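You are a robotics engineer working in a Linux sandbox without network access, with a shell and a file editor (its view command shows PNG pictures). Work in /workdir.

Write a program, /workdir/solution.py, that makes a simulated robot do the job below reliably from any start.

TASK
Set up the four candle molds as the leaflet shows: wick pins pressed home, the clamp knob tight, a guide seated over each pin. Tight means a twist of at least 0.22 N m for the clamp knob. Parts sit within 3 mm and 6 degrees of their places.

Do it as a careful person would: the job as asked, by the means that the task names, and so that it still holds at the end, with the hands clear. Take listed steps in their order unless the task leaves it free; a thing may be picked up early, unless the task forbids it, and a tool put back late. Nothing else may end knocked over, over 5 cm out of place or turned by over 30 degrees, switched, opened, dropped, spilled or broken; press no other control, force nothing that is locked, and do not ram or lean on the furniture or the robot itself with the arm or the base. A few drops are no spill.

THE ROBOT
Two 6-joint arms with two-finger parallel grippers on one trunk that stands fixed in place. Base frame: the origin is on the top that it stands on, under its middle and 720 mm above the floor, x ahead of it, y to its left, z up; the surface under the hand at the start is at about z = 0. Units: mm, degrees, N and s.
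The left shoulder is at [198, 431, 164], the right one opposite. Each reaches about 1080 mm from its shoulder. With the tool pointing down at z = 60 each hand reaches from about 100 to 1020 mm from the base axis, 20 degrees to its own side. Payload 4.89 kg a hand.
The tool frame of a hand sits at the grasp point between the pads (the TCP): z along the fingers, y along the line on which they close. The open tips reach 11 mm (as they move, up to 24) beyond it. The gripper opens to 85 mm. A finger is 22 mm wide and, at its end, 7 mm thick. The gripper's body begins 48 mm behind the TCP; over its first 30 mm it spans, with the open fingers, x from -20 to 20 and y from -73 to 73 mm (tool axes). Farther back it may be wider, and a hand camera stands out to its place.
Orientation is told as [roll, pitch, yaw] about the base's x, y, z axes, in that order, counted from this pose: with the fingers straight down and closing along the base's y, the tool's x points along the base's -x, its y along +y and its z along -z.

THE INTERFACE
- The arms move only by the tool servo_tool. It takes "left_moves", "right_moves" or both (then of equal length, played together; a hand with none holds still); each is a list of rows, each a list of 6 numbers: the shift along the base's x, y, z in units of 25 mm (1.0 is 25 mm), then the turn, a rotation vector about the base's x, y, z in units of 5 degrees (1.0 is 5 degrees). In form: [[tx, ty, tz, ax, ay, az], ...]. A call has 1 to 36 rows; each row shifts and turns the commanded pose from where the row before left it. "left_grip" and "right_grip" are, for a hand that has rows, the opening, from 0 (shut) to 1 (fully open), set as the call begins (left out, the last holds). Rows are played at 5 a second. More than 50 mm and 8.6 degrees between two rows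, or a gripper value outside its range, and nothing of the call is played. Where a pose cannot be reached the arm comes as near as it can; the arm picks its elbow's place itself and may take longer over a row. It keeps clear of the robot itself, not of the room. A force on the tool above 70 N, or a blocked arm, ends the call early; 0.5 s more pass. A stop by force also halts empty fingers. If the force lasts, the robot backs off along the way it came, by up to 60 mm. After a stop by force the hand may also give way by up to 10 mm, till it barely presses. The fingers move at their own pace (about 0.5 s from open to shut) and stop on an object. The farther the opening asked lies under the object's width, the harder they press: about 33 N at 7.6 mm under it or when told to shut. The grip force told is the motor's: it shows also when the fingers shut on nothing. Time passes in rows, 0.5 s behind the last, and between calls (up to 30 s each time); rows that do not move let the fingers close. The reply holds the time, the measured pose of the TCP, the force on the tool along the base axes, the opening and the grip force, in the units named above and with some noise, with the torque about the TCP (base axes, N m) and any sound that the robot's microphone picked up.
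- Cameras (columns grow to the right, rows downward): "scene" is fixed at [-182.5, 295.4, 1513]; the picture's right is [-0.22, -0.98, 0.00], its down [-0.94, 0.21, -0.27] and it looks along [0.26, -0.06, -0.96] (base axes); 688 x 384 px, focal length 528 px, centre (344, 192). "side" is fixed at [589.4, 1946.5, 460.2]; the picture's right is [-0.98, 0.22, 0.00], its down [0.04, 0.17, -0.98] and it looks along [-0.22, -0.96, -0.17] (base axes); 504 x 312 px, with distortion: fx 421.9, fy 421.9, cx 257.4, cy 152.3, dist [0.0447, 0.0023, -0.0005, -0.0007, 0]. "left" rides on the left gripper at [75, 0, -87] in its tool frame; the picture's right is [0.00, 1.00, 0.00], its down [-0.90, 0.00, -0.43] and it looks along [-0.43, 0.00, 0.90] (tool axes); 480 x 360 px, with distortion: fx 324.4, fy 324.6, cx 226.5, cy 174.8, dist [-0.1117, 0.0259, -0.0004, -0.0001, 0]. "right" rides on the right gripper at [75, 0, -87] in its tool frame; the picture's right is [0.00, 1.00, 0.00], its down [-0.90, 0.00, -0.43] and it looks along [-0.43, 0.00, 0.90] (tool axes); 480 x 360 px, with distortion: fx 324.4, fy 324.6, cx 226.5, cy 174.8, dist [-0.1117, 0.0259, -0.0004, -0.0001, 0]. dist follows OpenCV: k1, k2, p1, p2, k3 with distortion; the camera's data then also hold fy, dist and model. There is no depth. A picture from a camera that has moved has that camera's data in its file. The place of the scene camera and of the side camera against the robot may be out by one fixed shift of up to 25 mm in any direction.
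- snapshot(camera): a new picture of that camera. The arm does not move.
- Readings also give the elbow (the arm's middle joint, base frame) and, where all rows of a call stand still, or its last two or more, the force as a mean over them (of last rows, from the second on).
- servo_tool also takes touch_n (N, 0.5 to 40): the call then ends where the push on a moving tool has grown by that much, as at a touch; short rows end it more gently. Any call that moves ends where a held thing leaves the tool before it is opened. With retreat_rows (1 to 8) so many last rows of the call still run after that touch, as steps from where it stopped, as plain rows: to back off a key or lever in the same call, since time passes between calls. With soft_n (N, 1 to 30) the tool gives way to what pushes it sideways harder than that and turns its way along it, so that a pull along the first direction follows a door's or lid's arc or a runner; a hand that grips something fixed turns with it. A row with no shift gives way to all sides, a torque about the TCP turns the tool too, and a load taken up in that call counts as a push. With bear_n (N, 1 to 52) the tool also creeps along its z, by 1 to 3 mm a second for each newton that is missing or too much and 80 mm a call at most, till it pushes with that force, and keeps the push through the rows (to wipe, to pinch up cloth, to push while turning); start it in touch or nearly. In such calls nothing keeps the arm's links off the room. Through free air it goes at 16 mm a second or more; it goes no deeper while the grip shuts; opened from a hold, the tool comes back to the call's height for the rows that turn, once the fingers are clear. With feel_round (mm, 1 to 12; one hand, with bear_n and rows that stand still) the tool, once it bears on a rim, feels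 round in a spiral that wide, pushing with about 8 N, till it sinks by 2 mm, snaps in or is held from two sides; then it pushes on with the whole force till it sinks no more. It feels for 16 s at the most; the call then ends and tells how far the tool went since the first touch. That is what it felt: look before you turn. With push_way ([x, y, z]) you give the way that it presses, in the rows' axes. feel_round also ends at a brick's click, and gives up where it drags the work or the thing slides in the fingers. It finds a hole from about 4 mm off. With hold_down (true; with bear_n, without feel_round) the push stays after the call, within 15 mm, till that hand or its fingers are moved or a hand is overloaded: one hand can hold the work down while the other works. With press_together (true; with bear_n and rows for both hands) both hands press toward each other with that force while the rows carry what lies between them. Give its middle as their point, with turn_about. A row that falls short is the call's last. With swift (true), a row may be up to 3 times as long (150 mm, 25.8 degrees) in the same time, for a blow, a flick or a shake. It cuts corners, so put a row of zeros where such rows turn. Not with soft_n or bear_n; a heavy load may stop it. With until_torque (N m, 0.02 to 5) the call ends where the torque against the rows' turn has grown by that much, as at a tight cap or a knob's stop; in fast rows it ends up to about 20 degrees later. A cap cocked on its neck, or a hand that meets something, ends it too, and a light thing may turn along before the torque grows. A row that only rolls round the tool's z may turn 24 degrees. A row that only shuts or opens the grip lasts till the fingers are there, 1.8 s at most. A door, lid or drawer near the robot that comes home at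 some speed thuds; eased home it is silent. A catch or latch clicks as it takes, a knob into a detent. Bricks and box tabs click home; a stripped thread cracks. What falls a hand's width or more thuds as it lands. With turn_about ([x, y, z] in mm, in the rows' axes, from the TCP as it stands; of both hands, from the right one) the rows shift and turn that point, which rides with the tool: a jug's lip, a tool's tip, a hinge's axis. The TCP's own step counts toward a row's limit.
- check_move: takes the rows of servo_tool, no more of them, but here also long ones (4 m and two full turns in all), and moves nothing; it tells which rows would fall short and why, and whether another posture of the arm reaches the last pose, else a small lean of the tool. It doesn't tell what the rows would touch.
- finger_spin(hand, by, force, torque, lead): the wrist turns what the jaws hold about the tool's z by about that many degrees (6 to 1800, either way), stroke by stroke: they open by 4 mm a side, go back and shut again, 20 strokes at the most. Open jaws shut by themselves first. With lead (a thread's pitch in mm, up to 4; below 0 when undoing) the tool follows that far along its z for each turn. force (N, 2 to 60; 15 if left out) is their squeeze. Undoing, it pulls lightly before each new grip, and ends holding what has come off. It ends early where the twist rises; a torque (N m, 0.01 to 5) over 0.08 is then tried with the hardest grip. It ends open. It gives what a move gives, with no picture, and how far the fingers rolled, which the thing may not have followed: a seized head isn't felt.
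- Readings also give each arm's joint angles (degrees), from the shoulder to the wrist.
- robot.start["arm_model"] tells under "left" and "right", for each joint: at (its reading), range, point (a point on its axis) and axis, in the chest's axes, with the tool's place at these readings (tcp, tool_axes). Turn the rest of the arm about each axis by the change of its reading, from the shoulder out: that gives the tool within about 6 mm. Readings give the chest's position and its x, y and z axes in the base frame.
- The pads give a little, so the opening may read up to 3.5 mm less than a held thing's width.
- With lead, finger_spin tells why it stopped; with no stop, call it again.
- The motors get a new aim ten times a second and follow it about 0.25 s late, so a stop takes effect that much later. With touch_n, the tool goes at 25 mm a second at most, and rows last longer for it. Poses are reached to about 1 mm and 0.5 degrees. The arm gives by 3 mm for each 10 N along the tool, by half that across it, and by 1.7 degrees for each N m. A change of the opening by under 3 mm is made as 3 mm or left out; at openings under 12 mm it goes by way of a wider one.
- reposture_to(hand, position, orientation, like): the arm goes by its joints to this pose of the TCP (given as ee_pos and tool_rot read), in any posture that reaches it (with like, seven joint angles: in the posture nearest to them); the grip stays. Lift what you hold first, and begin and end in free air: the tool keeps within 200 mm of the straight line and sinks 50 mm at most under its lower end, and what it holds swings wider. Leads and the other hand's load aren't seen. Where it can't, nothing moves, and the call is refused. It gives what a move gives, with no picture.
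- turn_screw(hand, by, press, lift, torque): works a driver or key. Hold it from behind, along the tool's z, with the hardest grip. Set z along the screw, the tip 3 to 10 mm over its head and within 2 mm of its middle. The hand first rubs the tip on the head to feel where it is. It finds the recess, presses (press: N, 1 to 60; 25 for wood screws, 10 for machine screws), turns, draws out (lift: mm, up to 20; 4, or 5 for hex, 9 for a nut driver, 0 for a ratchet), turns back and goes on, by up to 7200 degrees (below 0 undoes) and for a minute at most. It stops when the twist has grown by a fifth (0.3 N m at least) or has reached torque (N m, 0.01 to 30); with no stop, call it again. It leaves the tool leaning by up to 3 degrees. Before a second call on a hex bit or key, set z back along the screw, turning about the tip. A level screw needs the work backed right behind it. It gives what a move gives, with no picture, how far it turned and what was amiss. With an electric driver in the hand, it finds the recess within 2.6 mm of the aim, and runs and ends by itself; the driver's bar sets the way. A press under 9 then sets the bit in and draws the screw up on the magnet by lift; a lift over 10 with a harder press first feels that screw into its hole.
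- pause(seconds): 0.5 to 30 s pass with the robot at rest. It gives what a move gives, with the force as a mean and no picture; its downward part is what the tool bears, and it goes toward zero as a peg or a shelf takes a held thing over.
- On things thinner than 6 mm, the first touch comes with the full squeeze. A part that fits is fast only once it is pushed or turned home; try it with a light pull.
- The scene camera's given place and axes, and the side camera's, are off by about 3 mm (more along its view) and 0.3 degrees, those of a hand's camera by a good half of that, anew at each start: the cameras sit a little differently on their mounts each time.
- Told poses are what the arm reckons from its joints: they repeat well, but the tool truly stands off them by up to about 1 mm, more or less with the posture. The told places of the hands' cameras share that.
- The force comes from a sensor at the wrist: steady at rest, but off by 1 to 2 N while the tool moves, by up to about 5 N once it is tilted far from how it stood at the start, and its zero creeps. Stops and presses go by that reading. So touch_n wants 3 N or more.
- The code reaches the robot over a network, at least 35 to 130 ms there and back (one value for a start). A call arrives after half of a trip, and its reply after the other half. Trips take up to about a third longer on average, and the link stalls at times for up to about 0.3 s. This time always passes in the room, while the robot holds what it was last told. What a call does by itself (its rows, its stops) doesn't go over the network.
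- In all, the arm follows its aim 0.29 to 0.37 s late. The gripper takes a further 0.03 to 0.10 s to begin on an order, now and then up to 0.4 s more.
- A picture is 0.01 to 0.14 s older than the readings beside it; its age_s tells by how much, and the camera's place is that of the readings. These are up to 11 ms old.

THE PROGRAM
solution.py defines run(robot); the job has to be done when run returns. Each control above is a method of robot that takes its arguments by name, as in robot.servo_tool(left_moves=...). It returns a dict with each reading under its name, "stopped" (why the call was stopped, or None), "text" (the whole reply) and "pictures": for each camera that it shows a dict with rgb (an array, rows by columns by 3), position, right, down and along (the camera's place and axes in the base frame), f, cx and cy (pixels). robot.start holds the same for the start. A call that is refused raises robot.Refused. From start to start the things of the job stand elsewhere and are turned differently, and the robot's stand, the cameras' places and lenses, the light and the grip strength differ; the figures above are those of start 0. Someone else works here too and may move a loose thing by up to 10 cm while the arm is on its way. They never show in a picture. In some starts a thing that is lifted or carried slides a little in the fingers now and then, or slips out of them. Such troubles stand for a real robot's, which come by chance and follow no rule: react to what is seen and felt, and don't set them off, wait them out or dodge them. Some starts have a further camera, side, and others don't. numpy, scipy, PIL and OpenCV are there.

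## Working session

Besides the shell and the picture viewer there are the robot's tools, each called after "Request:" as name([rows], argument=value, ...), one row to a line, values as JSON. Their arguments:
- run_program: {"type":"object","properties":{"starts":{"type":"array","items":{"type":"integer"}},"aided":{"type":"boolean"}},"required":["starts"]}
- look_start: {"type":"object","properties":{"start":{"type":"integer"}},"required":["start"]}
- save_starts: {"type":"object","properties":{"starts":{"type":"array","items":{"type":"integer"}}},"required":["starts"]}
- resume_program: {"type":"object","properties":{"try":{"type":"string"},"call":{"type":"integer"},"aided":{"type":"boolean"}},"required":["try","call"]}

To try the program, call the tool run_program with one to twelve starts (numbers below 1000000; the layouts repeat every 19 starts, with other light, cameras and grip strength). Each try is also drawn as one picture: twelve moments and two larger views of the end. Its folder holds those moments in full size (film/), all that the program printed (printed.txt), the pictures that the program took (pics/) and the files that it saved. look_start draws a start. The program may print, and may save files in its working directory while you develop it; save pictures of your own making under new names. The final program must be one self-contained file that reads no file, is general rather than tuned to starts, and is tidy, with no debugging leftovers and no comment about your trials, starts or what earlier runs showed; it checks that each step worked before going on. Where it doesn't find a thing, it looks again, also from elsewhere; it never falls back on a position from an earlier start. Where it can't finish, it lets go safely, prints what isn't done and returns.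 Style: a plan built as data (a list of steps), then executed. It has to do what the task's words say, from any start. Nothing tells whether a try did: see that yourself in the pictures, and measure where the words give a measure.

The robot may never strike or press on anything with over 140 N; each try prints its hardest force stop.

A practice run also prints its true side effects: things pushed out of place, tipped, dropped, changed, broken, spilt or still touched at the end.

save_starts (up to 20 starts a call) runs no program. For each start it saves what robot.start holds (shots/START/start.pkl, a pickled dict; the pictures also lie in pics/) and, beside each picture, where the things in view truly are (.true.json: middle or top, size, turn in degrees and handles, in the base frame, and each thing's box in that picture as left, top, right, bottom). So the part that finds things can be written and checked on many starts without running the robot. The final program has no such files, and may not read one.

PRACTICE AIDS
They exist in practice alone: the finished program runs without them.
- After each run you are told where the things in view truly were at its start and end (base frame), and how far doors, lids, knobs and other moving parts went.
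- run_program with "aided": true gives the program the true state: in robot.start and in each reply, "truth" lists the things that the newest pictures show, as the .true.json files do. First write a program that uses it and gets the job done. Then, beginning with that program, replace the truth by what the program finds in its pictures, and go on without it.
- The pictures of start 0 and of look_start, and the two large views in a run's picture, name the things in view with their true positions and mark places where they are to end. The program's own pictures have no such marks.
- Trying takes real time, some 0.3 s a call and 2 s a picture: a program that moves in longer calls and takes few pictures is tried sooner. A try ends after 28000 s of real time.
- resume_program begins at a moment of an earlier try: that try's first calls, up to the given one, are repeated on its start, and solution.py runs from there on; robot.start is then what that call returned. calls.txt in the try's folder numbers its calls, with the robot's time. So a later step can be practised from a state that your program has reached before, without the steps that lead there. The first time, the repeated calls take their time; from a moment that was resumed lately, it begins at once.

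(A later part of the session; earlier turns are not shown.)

```bash
cd /workdir; ls; ls dev src runs; wc -l src/*.py dev/*.py; cat dev/build.sh dev/hdr.py
```

```text
dev
pics
runs
shots
solution.py
src
start0
dev:
a.png
b.png
build.sh
c.png
chk.py
col.py
d.png
dims1.py
dims2.py
dims3.py
e1.py
e2.py
e3.py
e4.py
e5.py
e6.py
e7.py
e8.py
f_base.png
f_guide.png
f_guide8.png
f_knob.png
f_plate.png
f_plate8.png
f_rack.png
f_seal.png
f_seal8.png
f_tube.png
f_tube8.png
fit0.py
hdr.py
k.py
kin0.py
left.png
lib.py
lib0.py
m8.pkl
m8_left.npy
m8_right.npy
mont.py
ortho.py
ov0.png
ov1.png
ov2.png
ov3.png
overview.py
right.png
t1.py
t2.py
t3.py
t4.py
t5.py
things.py
util.py
x0.py
x1.py

runs:
002_start1
003_start1
004_start1
005_start8
006_start8
007_start8
008_start6
009_start8
010_start8
011_start8
012_start8
013_start8
014_start8
015_start8
016_start8
017_start8
018_start8
019_start8
020_start0
020_start1
020_start2
020_start3
020_start4
020_start5
020_start6
020_start7
020_start8
020_start9

src:
00_geometry.py
10_kinematics.py
20_vision.py
30_parts.py
40_arms.py
60_bench.py
70_handling.py
   146 src/00_geometry.py
   115 src/10_kinematics.py
   282 src/20_vision.py
   119 src/30_parts.py
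   185 src/40_arms.py
    73 src/60_bench.py
    73 src/70_handling.py
    24 dev/chk.py
    25 dev/col.py
    14 dev/dims1.py
    38 dev/dims2.py
    24 dev/dims3.py
    26 dev/e1.py
    31 dev/e2.py
    19 dev/e3.py
    15 dev/e4.py
    10 dev/e5.py
    11 dev/e6.py
    17 dev/e7.py
    16 dev/e8.py
   104 dev/fit0.py
     9 dev/hdr.py
   254 dev/k.py
    15 dev/kin0.py
  1009 dev/lib.py
    32 dev/lib0.py
    14 dev/mont.py
    13 dev/ortho.py
    13 dev/overview.py
    12 dev/t1.py
    25 dev/t2.py
     6 dev/t3.py
    17 dev/t4.py
    11 dev/t5.py
    11 dev/things.py
    30 dev/util.py
    86 dev/x0.py
    38 dev/x1.py
  2962 total
#!/bin/bash
# usage: build.sh [extra files...]   (library into dev/lib.py, program into solution.py)
cd /workdir
python3 - "$@" <<'PY'
import sys,glob
parts=[open(f).read().strip('\n') for f in sorted(glob.glob('src/*.py'))]
head=open('dev/hdr.py').read().strip('\n')
lib=head+'\n\n\n'+'\n\n\n'.join(parts)+'\n'
open('dev/lib.py','w').write(lib)
open('solution.py','w').write(lib+''.join('\n\n'+open(f).read() for f in sys.argv[1:]))
PY
import copy
import itertools
from dataclasses import dataclass, field

import cv2
import numpy as np
from scipy.spatial import ConvexHull
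from scipy.spatial.transform import Rotation
```

```bash
cd /workdir; cat src/00_geometry.py src/10_kinematics.py src/20_vision.py
```

```text
# ---------------------------------------------------------------------------
# Geometry. Poses are 4 x 4 matrices in mm; angles are in degrees.
# ---------------------------------------------------------------------------

UP = np.array([0.0, 0.0, 1.0])
TOOL_DOWN = np.diag([-1.0, 1.0, -1.0, 1.0])


def shift(x=0.0, y=0.0, z=0.0):
    pose = np.eye(4)
    pose[:3, 3] = x, y, z
    return pose


def turn(x=0.0, y=0.0, z=0.0):
    """The pose turned by the rotation vector (x, y, z)."""
    pose = np.eye(4)
    pose[:3, :3] = cv2.Rodrigues(np.radians([x, y, z], dtype=float))[0]
    return pose


def inverse(pose):
    return np.linalg.inv(pose)


def apply(pose, points):
    return np.asarray(points, float) @ pose[:3, :3].T + pose[:3, 3]


def place_of(pose):
    return pose[..., :3, 3]


def yaw_of(pose):
    return np.degrees(np.arctan2(pose[1, 0], pose[0, 0]))


def tilt_of(pose):
    return np.degrees(np.arccos(np.clip(pose[2, 2], -1.0, 1.0)))


def rotation_between(start, end):
    """The rotation vector, in base axes, that leads from one pose to another."""
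    return Rotation.from_matrix(end[:3, :3] @ start[:3, :3].T).as_rotvec(degrees=True)


def wrap(angle, period=360.0):
    return (angle + period / 2) % period - period / 2


def length(vector):
    return np.linalg.norm(vector, axis=-1)


def apart(first, second):
    """The level distance between two poses."""
    return float(length((place_of(first) - place_of(second))[:2]))


def tool_at(x, y, z, yaw=0.0, lean=0.0):
    """A tool pose; lean swings the tool about the line on which the fingers close."""
    return shift(x, y, z) @ turn(z=yaw) @ turn(y=lean) @ TOOL_DOWN


def straight(start, end):
    """A leg: the function that gives the poses at shares of the way, here of the straight one."""
    offset, rotation = place_of(end) - place_of(start), rotation_between(start, end)

    def leg(shares):
        poses = np.tile(np.eye(4), (len(shares), 1, 1))
        poses[:, :3, :3] = Rotation.from_rotvec(np.outer(shares, rotation), degrees=True).as_matrix() @ start[:3, :3]
        poses[:, :3, 3] = place_of(start) + np.outer(shares, offset)
        return poses
    return leg


def along(leg, step, swing, eased=False):
    """Poses on a leg, both ends included, no more than step and swing apart."""
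    probe = leg(np.linspace(0.0, 1.0, 13))
    cosines = (np.einsum("nij,nij->n", probe[1:, :3, :3], probe[:-1, :3, :3]) - 1) / 2
    effort = 12 * max(length(np.diff(place_of(probe), axis=0)).max() / step,
                      np.degrees(np.arccos(np.clip(cosines.min(), -1, 1))) / swing)
    shares = np.linspace(0.0, 1.0, max(1, int(np.ceil(effort * (1.5 if eased else 1.0)))) + 1)
    return leg(shares * shares * (3 - 2 * shares) if eased else shares)


def circle(radius, z, x=0.0, y=0.0, corners=40):
    angle = np.arange(corners) * 2 * np.pi / corners
    return np.c_[x + radius * np.cos(angle), y + radius * np.sin(angle), np.full(corners, float(z))]


def drum(radius, low, high, top_radius=None, x=0.0, y=0.0):
    return np.r_[circle(radius, low, x, y), circle(top_radius or radius, high, x, y)]


def brick(xs, ys, zs):
    return np.array([(x, y, z) for z in zs for x in xs for y in ys], float)


def beads(start, end, radius, count):
    """A row of spheres (x, y, z, radius)."""
    return np.c_[np.linspace(start, end, count), np.full(count, float(radius))]


@dataclass
class Block:
    """An obstacle: a box around its pose's origin, widened in its own x and y by a radius."""
    pose: np.ndarray
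    half: tuple
    radius: float = 0.0


def block(pose, xs, ys, zs, radius=0.0):
    spans = np.array([xs, ys, zs], float)
    return Block(pose @ shift(*spans.mean(1)), tuple((spans[:, 1] - spans[:, 0]) / 2), radius)


def post(pose, radius, low, high):
    return block(pose, (0, 0), (0, 0), (low, high), radius)


def gap_to_blocks(spheres, blocks, horizon=60.0):
    """The least distance between spheres (..., 4) and blocks, up to the horizon."""
    spheres = spheres.reshape(-1, 4)
    least = horizon
    for item in blocks:
        extent = np.abs(item.pose[:3, :3]) @ (np.array(item.half) + [item.radius, item.radius, 0.0])
        near = spheres[spheres[:, 2] - spheres[:, 3] < item.pose[2, 3] + extent[2] + least]
        near = near[(np.abs(near[:, :2] - item.pose[:2, 3]) - near[:, 3:] < extent[:2] + least).all(1)]
        if len(near):
            out = np.abs((near[:, :3] - item.pose[:3, 3]) @ item.pose[:3, :3]) - item.half
            side = length(np.maximum(out[:, :2], 0)) + np.minimum(out[:, :2].max(1), 0) - item.radius
            both = np.c_[side, out[:, 2]]
            gaps = length(np.maximum(both, 0)) + np.minimum(both.max(1), 0) - near[:, 3]
            least = min(least, gaps.min())
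            if least < 0:
                break
    return least


def gap_between(first, second):
    """The least distance between two sets of spheres (..., n, 4), for each leading index."""
    offsets = first[..., :, None, :3] - second[..., None, :, :3]
    return (length(offsets) - first[..., :, None, 3] - second[..., None, :, 3]).min((-1, -2))


# ---------------------------------------------------------------------------
# The arms. A posture is (heading, reach, height, pitch, roll, twist): the
# first joint, the wrist's place in the arm's plane, the tool's lean within
# and out of that plane, and the last joint. The left arm mirrors the right.
# ---------------------------------------------------------------------------

UPPER_ARM, FOREARM, WRIST_ASIDE, WRIST_AHEAD, WRIST_TO_TCP = 425.0, 392.0, 134.0, 100.0, 242.0
JOINT_RANGES = np.array([(-165, -90, 20, -60, -62, -171), (165, 107, 161, 265, 62, 171)])
FULL_OPENING = 85.0


def tip_depth(opening):
    """How far the finger tips reach beyond the TCP at this opening."""
    return float(np.sqrt(57.0 ** 2 - (opening / 2 - 5.0) ** 2)) - 32.5


def hand_spheres(opening):
    """Spheres in the tool frame that cover the fingers, the gripper's body and its camera."""
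    tip, inner = tip_depth(opening), opening / 2
    rows = [beads((0, 0, -128), (0, 0, -100), 41, 2), beads((0, -24, -70), (0, 24, -70), 25, 3),
            beads((82, 0, -103), (82, 0, -103), 27, 1), beads((45, 0, -128), (62, 0, -118), 15, 2)]
    for side in (-1, 1):
        for out, back, radius, count in ((3.5, 3.5, 4, 4), (5, 12, 5, 3), (7, 22, 7.5, 2), (9, 34, 9, 2),
                                         (11, 46, 12, 2), (22, 52, 10, 2)):
            edge = (11 if back < 40 else 17) - radius + 0.5
            y = side * (inner + out)
            rows.append(beads((-edge, y, tip - back), (edge, y, tip - back), radius, count))
        knuckle = side * (44 + 0.18 * opening)
        rows.append(beads((-7, knuckle, -62), (7, knuckle, -62), 16, 2))
        rows.append(beads((-5, knuckle * 0.9, -84), (5, knuckle * 0.9, -84), 17, 2))
    return np.vstack(rows)


def carried(poses, spheres):
    """Spheres given in the tool frame, at each of the tool poses."""
    centres = np.einsum("nij,kj->nki", poses[:, :3, :3], spheres[:, :3]) + poses[:, None, :3, 3]
    return np.concatenate([centres, np.broadcast_to(spheres[:, 3:], centres.shape[:2] + (1,))], 2)


class Kinematics:
    def __init__(self, shoulder):
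        self.shoulder = np.array(shoulder, float)
        self.mirror = np.array([1.0, -np.sign(shoulder[1]), 1.0])

    def postures(self, poses):
        """The postures for tool poses; NaN where the wrist is too near the first axis."""
        poses = np.reshape(poses, (-1, 4, 4))
        tool_x, tool_z = poses[:, :3, 0] * self.mirror, poses[:, :3, 2] * self.mirror
        wrist = (place_of(poses) - self.shoulder) * self.mirror - WRIST_TO_TCP * tool_z
        square = (wrist[:, :2] ** 2).sum(1) - WRIST_ASIDE ** 2
        reach = np.sqrt(np.where(square > 0, square, np.nan))
        heading = np.arctan2(wrist[:, 1], wrist[:, 0]) - np.arctan2(WRIST_ASIDE, reach)
        ahead, aside = self._plane(heading)
        link = np.cross(tool_z, aside)
        link /= length(link)[:, None]
        pitch = np.arctan2(-link[:, 2], (link * ahead).sum(1))
        roll = -np.arcsin(np.clip((tool_z * aside).sum(1), -1, 1))
        twist = np.arctan2((tool_x * np.cross(link, tool_z)).sum(1), -(tool_x * link).sum(1))
        return np.c_[wrap(np.degrees(heading)), reach, wrist[:, 2], np.degrees(np.c_[pitch, roll, twist])]

    @staticmethod
    def _plane(heading):
        cos, sin = np.cos(heading), np.sin(heading)
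        return np.c_[cos, sin, 0 * cos], np.c_[-sin, cos, 0 * cos]

    def _frames(self, postures):
        heading, pitch, roll, twist = np.radians(postures[:, [0, 3, 4, 5]]).T[:, :, None]
        ahead, aside = self._plane(heading[:, 0])
        link = np.cos(pitch) * ahead - np.sin(pitch) * UP
        tool_z = -np.cos(roll) * (np.sin(pitch) * ahead + np.cos(pitch) * UP) - np.sin(roll) * aside
        tool_x = -np.cos(twist) * link + np.sin(twist) * np.cross(link, tool_z)
        wrist = postures[:, 1:2] * ahead + postures[:, 2:3] * UP + WRIST_ASIDE * aside
        return ahead, aside, link, tool_x, tool_z, wrist

    def poses(self, postures):
        _, _, _, tool_x, tool_z, wrist = self._frames(np.reshape(postures, (-1, 6)))
        poses = np.tile(np.eye(4), (len(wrist), 1, 1))
        poses[:, :3, 0], poses[:, :3, 2] = tool_x * self.mirror, tool_z * self.mirror
        poses[:, :3, 1] = np.cross(poses[:, :3, 2], poses[:, :3, 0])
        poses[:, :3, 3] = (wrist + WRIST_TO_TCP * tool_z) * self.mirror + self.shoulder
        return poses

    def links(self, postures, checked=True):
        """Spheres (postures, n, 4) on the column, upper arm, forearm and wrist; None beyond the joints."""
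        postures = np.reshape(postures, (-1, 6))
        if not np.isfinite(postures).all():
            return None
        ahead, aside, link, _, tool_z, wrist = self._frames(postures)
        end = wrist - WRIST_AHEAD * link - WRIST_ASIDE * aside
        out, high = (end * ahead).sum(1), end[:, 2]
        bend = np.arccos(np.clip((out ** 2 + high ** 2 - UPPER_ARM ** 2 - FOREARM ** 2)
                                 / (2 * UPPER_ARM * FOREARM), -1, 1))
        lift = np.arctan2(out, high) - np.arctan2(FOREARM * np.sin(bend), UPPER_ARM + FOREARM * np.cos(bend))
        joints = np.c_[postures[:, 0], np.degrees(np.c_[lift, bend, lift + bend]), postures[:, 4:]]
        joints[:, 3] -= postures[:, 3]
        if checked and ((joints < JOINT_RANGES[0]) | (joints > JOINT_RANGES[1])).any():
            return None
        elbow = UPPER_ARM * (np.sin(lift)[:, None] * ahead + np.cos(lift)[:, None] * UP)
        zero = 0 * elbow

        def rod(start, stop, radius, count):
            centres = np.linspace(start, stop, count, axis=1) * self.mirror + self.shoulder
            return np.concatenate([centres, np.full(centres.shape[:2] + (1,), float(radius))], 2)

        return {
            "column": rod(zero - 130 * UP, zero + 15 * UP, 62, 5),
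            "upper arm": np.concatenate([rod(75 * aside, 145 * aside, 62, 3),
                                         rod(138 * aside, elbow + 138 * aside, 51, 11)[:, 1:-1],
                                         rod(elbow + 15 * aside, elbow + 145 * aside, 62, 4)], 1),
            "forearm": rod(elbow + 7 * aside, end + 7 * aside, 42, 11)[:, 1:],
            "wrist": np.concatenate([rod(end - 15 * aside, end + 100 * aside, 42, 4),
                                     rod(wrist - 115 * link, wrist - 35 * link, 42, 3),
                                     rod(wrist - 15 * tool_z, wrist + 75 * tool_z, 42, 3)], 1)}


# ---------------------------------------------------------------------------
# Pictures, and fitting a shape's edges to them.
# ---------------------------------------------------------------------------

# Weights on a picture's colours, once these are divided by the table's colour.
CHANNELS = {"dark": (-1 / 3, -1 / 3, -1 / 3), "light": (1 / 3, 1 / 3, 1 / 3), "either": (1 / 3, 1 / 3, 1 / 3),
            "red": (1, -1, 0), "yellow": (0.5, 0.5, -1), "green": (-1, 1, 0), "wood": (1, 0, -1),
            "paper": (0, 0, 1)}
TABLE_TINT = np.array([0.05, -0.205])


def camera_pose(picture):
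    left, _, right = np.linalg.svd(np.array([picture["right"], picture["down"], picture["along"]], float).T)
    pose = shift(*picture["position"])
    pose[:3, :3] = left @ right
    return pose


def tints_of(colours):
    """The logarithms of red and blue against green, which shade leaves alone."""
    return np.log((colours[..., ::2] + 0.02) / (colours[..., 1:2] + 0.02))


def table_tint(picture):
    """The commonest bright beige of a picture, which is the table under this camera's cast."""
    colours = cv2.blur(picture["rgb"].astype(np.float32) / 170, (5, 5))[::3, ::3].reshape(-1, 3)
    tints = tints_of(colours[colours.mean(1) > 0.5])
    tint = TABLE_TINT
    for width in (0.16, 0.1, 0.06, 0.04):
        near = tints[length(tints - tint) < width]
        tint = np.median(near, 0) if len(near) > 50 else tint
    return tint


class View:
    """A picture with its camera, its colours taken against the table's."""

    def __init__(self, picture, tint, mount=np.eye(4)):
        self.pose = camera_pose(picture) @ mount
        self.focal = np.array([picture["f"], picture.get("fy", picture["f"])], float)
        self.centre = np.array([picture["cx"], picture["cy"]], float)
        self.distortion = np.array(picture.get("dist", np.zeros(5)), float)
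        colours = picture["rgb"].astype(np.float32) / (170 * np.exp([tint[0], 0, tint[1]])).astype(np.float32)
        coarse = cv2.blur(colours, (3, 3))[::3, ::3]
        table = coarse.mean(2)[(length(tints_of(coarse)) < 0.06) & (coarse.mean(2) > 0.45)]
        self.colours = colours / np.float32(np.percentile(table, 60) if len(table) > 200 else 1.0)
        self.size = np.array(colours.shape[1::-1])
        self.blind = np.zeros(colours.shape[:2], np.uint8)

    @property
    def eye(self):
        return place_of(self.pose)

    def channel(self, name):
        return self.colours @ np.array(CHANNELS[name], np.float32)

    def local(self, points):
        return (np.asarray(points, float) - self.eye) @ self.pose[:3, :3]

    def lens(self, local):
        """Pixels of points in the camera's frame; what is far outside the field stays outside."""
        flat = local[..., :2] / np.maximum(local[..., 2:], 1e-3)
        flat = flat / np.maximum(length(flat)[..., None] / 3.0, 1.0)
        x, y = flat[..., 0], flat[..., 1]
        k1, k2, p1, p2, k3 = self.distortion
        r = np.minimum(x * x + y * y, 2.0)
        gain = 1 + r * (k1 + r * (k2 + r * k3))
        return np.stack([x * gain + 2 * p1 * x * y + p2 * (r + 2 * x * x),
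                         y * gain + p1 * (r + 2 * y * y) + 2 * p2 * x * y], -1) * self.focal + self.centre

    def pixels(self, points):
        return self.lens(self.local(points))

    def on_level(self, pixels, z):
        """Where the rays of pixels meet the height z; NaN for those that don't."""
        matrix = np.array([[self.focal[0], 0, self.centre[0]], [0, self.focal[1], self.centre[1]], [0, 0, 1]])
        flat = cv2.undistortPoints(np.reshape(pixels, (-1, 1, 2)).astype(float), matrix, self.distortion)[:, 0]
        rays = np.c_[flat, np.ones(len(flat))] @ self.pose[:3, :3].T
        return self.eye + rays * ((z - self.eye[2]) / np.where(rays[:, 2] < -0.05, rays[:, 2], np.nan))[:, None]

    def shows(self, pixels, border=3):
        inside = ((pixels >= border) & (pixels < self.size - 1 - border)).all(-1)
        columns, rows = np.moveaxis(np.clip(pixels, 0, self.size - 1).round().astype(int), -1, 0)
        return inside & (self.blind[rows, columns] == 0)

    def read(self, image, pixels):
        """An image's values at pixels (rows, columns, 2), between its own."""
        return cv2.remap(image, pixels.astype(np.float32), None, cv2.INTER_CUBIC, borderMode=cv2.BORDER_REPLICATE)

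    def silhouette(self, bodies, grow=0):
        """The mask of convex bodies, each given by its corners in the base frame."""
        mask = np.zeros_like(self.blind)
        for corners in bodies:
            local = self.local(corners)
            local = local[local[:, 2] > 10]
            if len(local) >= 3:
                flat = np.c_[local[:, :2] / local[:, 2:], np.ones(len(local))]
                hull = flat[cv2.convexHull(flat[:, :2].astype(np.float32), returnPoints=False)[:, 0]]
                outline = np.linspace(hull, np.roll(hull, -1, 0), 6, endpoint=False, axis=1).reshape(-1, 3)
                cv2.fillPoly(mask, [np.round(self.lens(outline) * 8).astype(np.int32)], 1, shift=3)
        return cv2.dilate(mask, np.ones((2 * grow + 1,) * 2, np.uint8)) if grow else mask

    def without(self, mask):
        """The same picture with more of it left out."""
        view = copy.copy(self)
        view.blind = self.blind | mask
        return view


class Solid:
    """A convex body; its outline stands out in the channel, or it only hides things."""

    def __init__(self, corners, channel=None):
        self.corners, self.channel = np.asarray(corners, float), channel
        self.planes = np.unique(ConvexHull(self.corners).equations.round(5), axis=0)

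    def entered(self, eye, points, inset):
        """How far along the rays from the eye to the points the body begins; inf where they miss it."""
        room = -(self.planes[:, :3] @ eye + self.planes[:, 3] + inset)
        slope = (points - eye) @ self.planes[:, :3].T
        share = room / np.where(np.abs(slope) < 1e-9, 1e-9, slope)
        first = np.where(slope < 0, share, -np.inf).max(1)
        return np.where(first < np.where(slope >= 0, share, np.inf).min(1), first, np.inf)


@dataclass
class Rim:
    """A level circle whose inside stands out in a channel, or only where it is seen through the bore's other end."""
    radius: float
    centre: tuple
    channel: str
    other_end: float = None

    @property
    def corners(self):
        return circle(self.radius, self.centre[2], *self.centre[:2])

    def in_sight(self, eye, points):
        if self.other_end is None:
            return np.ones(len(points), bool)
        crossing = eye + (points - eye) * (self.other_end - eye[2]) / (self.centre[2] - eye[2])
        return length(crossing[:, :2] - self.centre[:2]) < self.radius


def bore(radius, x, y, low, high, channel):
    return [Rim(radius, (x, y, low), channel, high), Rim(radius, (x, y, high), channel, low)]


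@dataclass
class Shape:
    solids: list
    rims: list = field(default_factory=list)

    def __add__(self, other):
        return Shape(self.solids + other.solids, self.rims + other.rims)

    def moved(self, pose):
        """The shape at a pose; for its rims' sake, that has to be an upright one."""
        rise = pose[2, 3]
        return Shape([Solid(apply(pose, solid.corners), solid.channel) for solid in self.solids],
                     [Rim(rim.radius, apply(pose, rim.centre), rim.channel, rim.other_end and rim.other_end + rise)
                      for rim in self.rims])

    def bodies(self, pose):
        return [apply(pose, solid.corners) for solid in self.solids]

    def edges(self, pose, view, spacing=3.0):
        """For each outline and rim: points on its visible stretches, their tangents (own frame), its channel."""
        eye = apply(inverse(pose), view.eye)
        for owner in [solid for solid in self.solids if solid.channel] + self.rims:
            corners, is_rim = owner.corners, isinstance(owner, Rim)
            local = view.local(apply(pose, corners))
            if local[:, 2].min() < 15:
                continue
            flat = (local[:, :2] / local[:, 2:] * view.focal).astype(np.float32)
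            order = np.arange(len(flat)) if is_rim else cv2.convexHull(flat, returnPoints=False)[:, 0]
            if cv2.contourArea(flat[order], oriented=True) < 0:
                order = order[::-1]
            following = np.roll(order, -1)
            spans = length(flat[following] - flat[order]).astype(float)
            ends = np.cumsum(spans)
            marks = np.arange(spacing / 2, ends[-1], max(spacing, ends[-1] / 400))
            side = np.searchsorted(ends, marks)
            tangents = (corners[following] - corners[order])[side]
            points = corners[following][side] - tangents * ((ends[side] - marks) / spans[side])[:, None]
            keep = owner.in_sight(eye, points) if is_rim else np.ones(len(points), bool)
            for solid in self.solids:
                if not is_rim and solid is not owner and solid.channel == owner.channel:
                    keep &= solid.entered(eye, points, -0.3) == np.inf
                elif solid is not owner and not (is_rim and owner.other_end is not None and solid.channel):
                    keep &= solid.entered(eye, points, 0.3) >= 0.999
            if keep.any():
                yield points[keep], tangents[keep], owner.channel


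@dataclass
class Fit:
    pose: np.ndarray
    match: float            # the share of the visible edges that lie on the picture's edges
    seen: float             # the share of the edges that the pictures could show
    mount: np.ndarray       # the correction of the camera's place, where that was fitted too

    def good(self, match=0.6, seen=0.3):
        return self.match >= match and self.seen >= seen


def nearest_edges(shape, pose, view, reach):
    """Pairs the shape's edge points with the picture's edges within so many pixels across them."""
    found, total = [], 0
    steps = np.arange(-reach - 1.5, reach + 1.6, 0.5)
    for points, tangents, channel in shape.edges(pose, view):
        total += len(points)
        pixels = view.pixels(apply(pose, points))
        keep = view.shows(pixels)
        if not keep.any():
            continue
        points, pixels = points[keep], pixels[keep]
        along = view.pixels(apply(pose, points + 1e-3 * tangents[keep])) - pixels
        along /= length(along)[:, None] + 1e-12
        outward = np.c_[along[:, 1], -along[:, 0]]
        image = view.channel(channel)
        across = pixels[:, None] + steps[:, None] * outward[:, None]
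        profile = sum(view.read(image, across + aside * along[:, None]) for aside in (-1, 0, 1)) / 3
        drop = profile[:, :-2] - profile[:, 2:]
        drop = (drop[:, :-2] + 2 * drop[:, 1:-1] + drop[:, 2:]) / 4
        drop = np.abs(drop) if channel == "either" else drop
        peaks = (drop[:, 1:-1] >= drop[:, :-2]) & (drop[:, 1:-1] >= drop[:, 2:])
        merit = peaks * drop[:, 1:-1] * np.exp(-0.5 * (steps[3:-3] / reach) ** 2)
        best, rows = merit.argmax(1) + 1, np.arange(len(points))
        before, peak, after = drop[rows, best - 1], drop[rows, best], drop[rows, best + 1]
        offset = steps[best + 2] + 0.25 * (before - after) / np.minimum(before - 2 * peak + after, -1e-6)
        weight = np.where(merit.max(1) > 0, np.clip((peak - 0.008) / 0.04, 0, 1), 0)
        found.append((points, pixels + outward * np.clip(offset, -reach, reach)[:, None], outward, weight))
    if not found:
        return np.zeros((0, 3)), np.zeros((0, 2)), np.zeros((0, 2)), np.zeros(0), total
    return (*map(np.concatenate, zip(*found)), total)


def fit_shape(shape, guess, views, slack, reaches=(8, 4, 2, 2), pivot=None, mount_slack=(0,) * 6):
    """Moves a shape till its edges lie on those of the pictures.

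    slack says how far it may shift along and turn about the axes of pivot (by default the base's axes at
    the shape's origin); mount_slack the same for the camera on its mount.
    """
    pivot = shift(*place_of(guess)) if pivot is None else pivot
    relative = inverse(pivot) @ guess
    spread = np.array([*slack, *mount_slack, 0.3], float)
    free = np.nonzero(spread)[0]
    values = np.zeros(13)

    def state(values):
        return (pivot @ shift(*values[:3]) @ turn(*values[3:6]) @ relative,
                shift(*values[6:9]) @ turn(*values[9:12]))

    def misses(values, pairs):
        pose, mount = state(values)
        return np.concatenate([
            ((view.lens(apply(inverse(view.pose @ mount) @ pose, points)) - edges) * outward).sum(1) + values[12]
            for view, (points, edges, outward, _, _) in zip(views, pairs)])

    for reach in reaches:
        pose, mount = state(values)
        remounted = [copy.copy(view) for view in views]
        for view in remounted:
            view.pose = view.pose @ mount
        pairs = [nearest_edges(shape, pose, view, reach) for view in remounted]
        strength = np.concatenate([pair[3] for pair in pairs])
        if strength.sum() < 5:
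            return Fit(pose, 0.0, len(strength) / max(1, sum(pair[4] for pair in pairs)), mount)
        miss = misses(values, pairs)
        slopes = np.stack([(misses(values + 0.01 * np.eye(13)[i], pairs) - miss) / 0.01 for i in free], 1)
        step = np.zeros(len(free))
        for width in (1.0, 0.5, 0.3, 0.25, 0.25):
            weight = strength / (1 + ((miss + slopes @ step) / (reach * width)) ** 2)
            normal = slopes.T @ (slopes * weight[:, None]) + np.diag(spread[free] ** -2.0)
            step = -np.linalg.solve(normal, slopes.T @ (weight * miss) + values[free] / spread[free] ** 2)
        values[free] += step
    hits = (np.abs(misses(values, pairs)) < 1.0) & (strength > 0.15)
    pose, mount = state(values)
    return Fit(pose, float(hits.mean()), len(hits) / sum(pair[4] for pair in pairs), mount)
```

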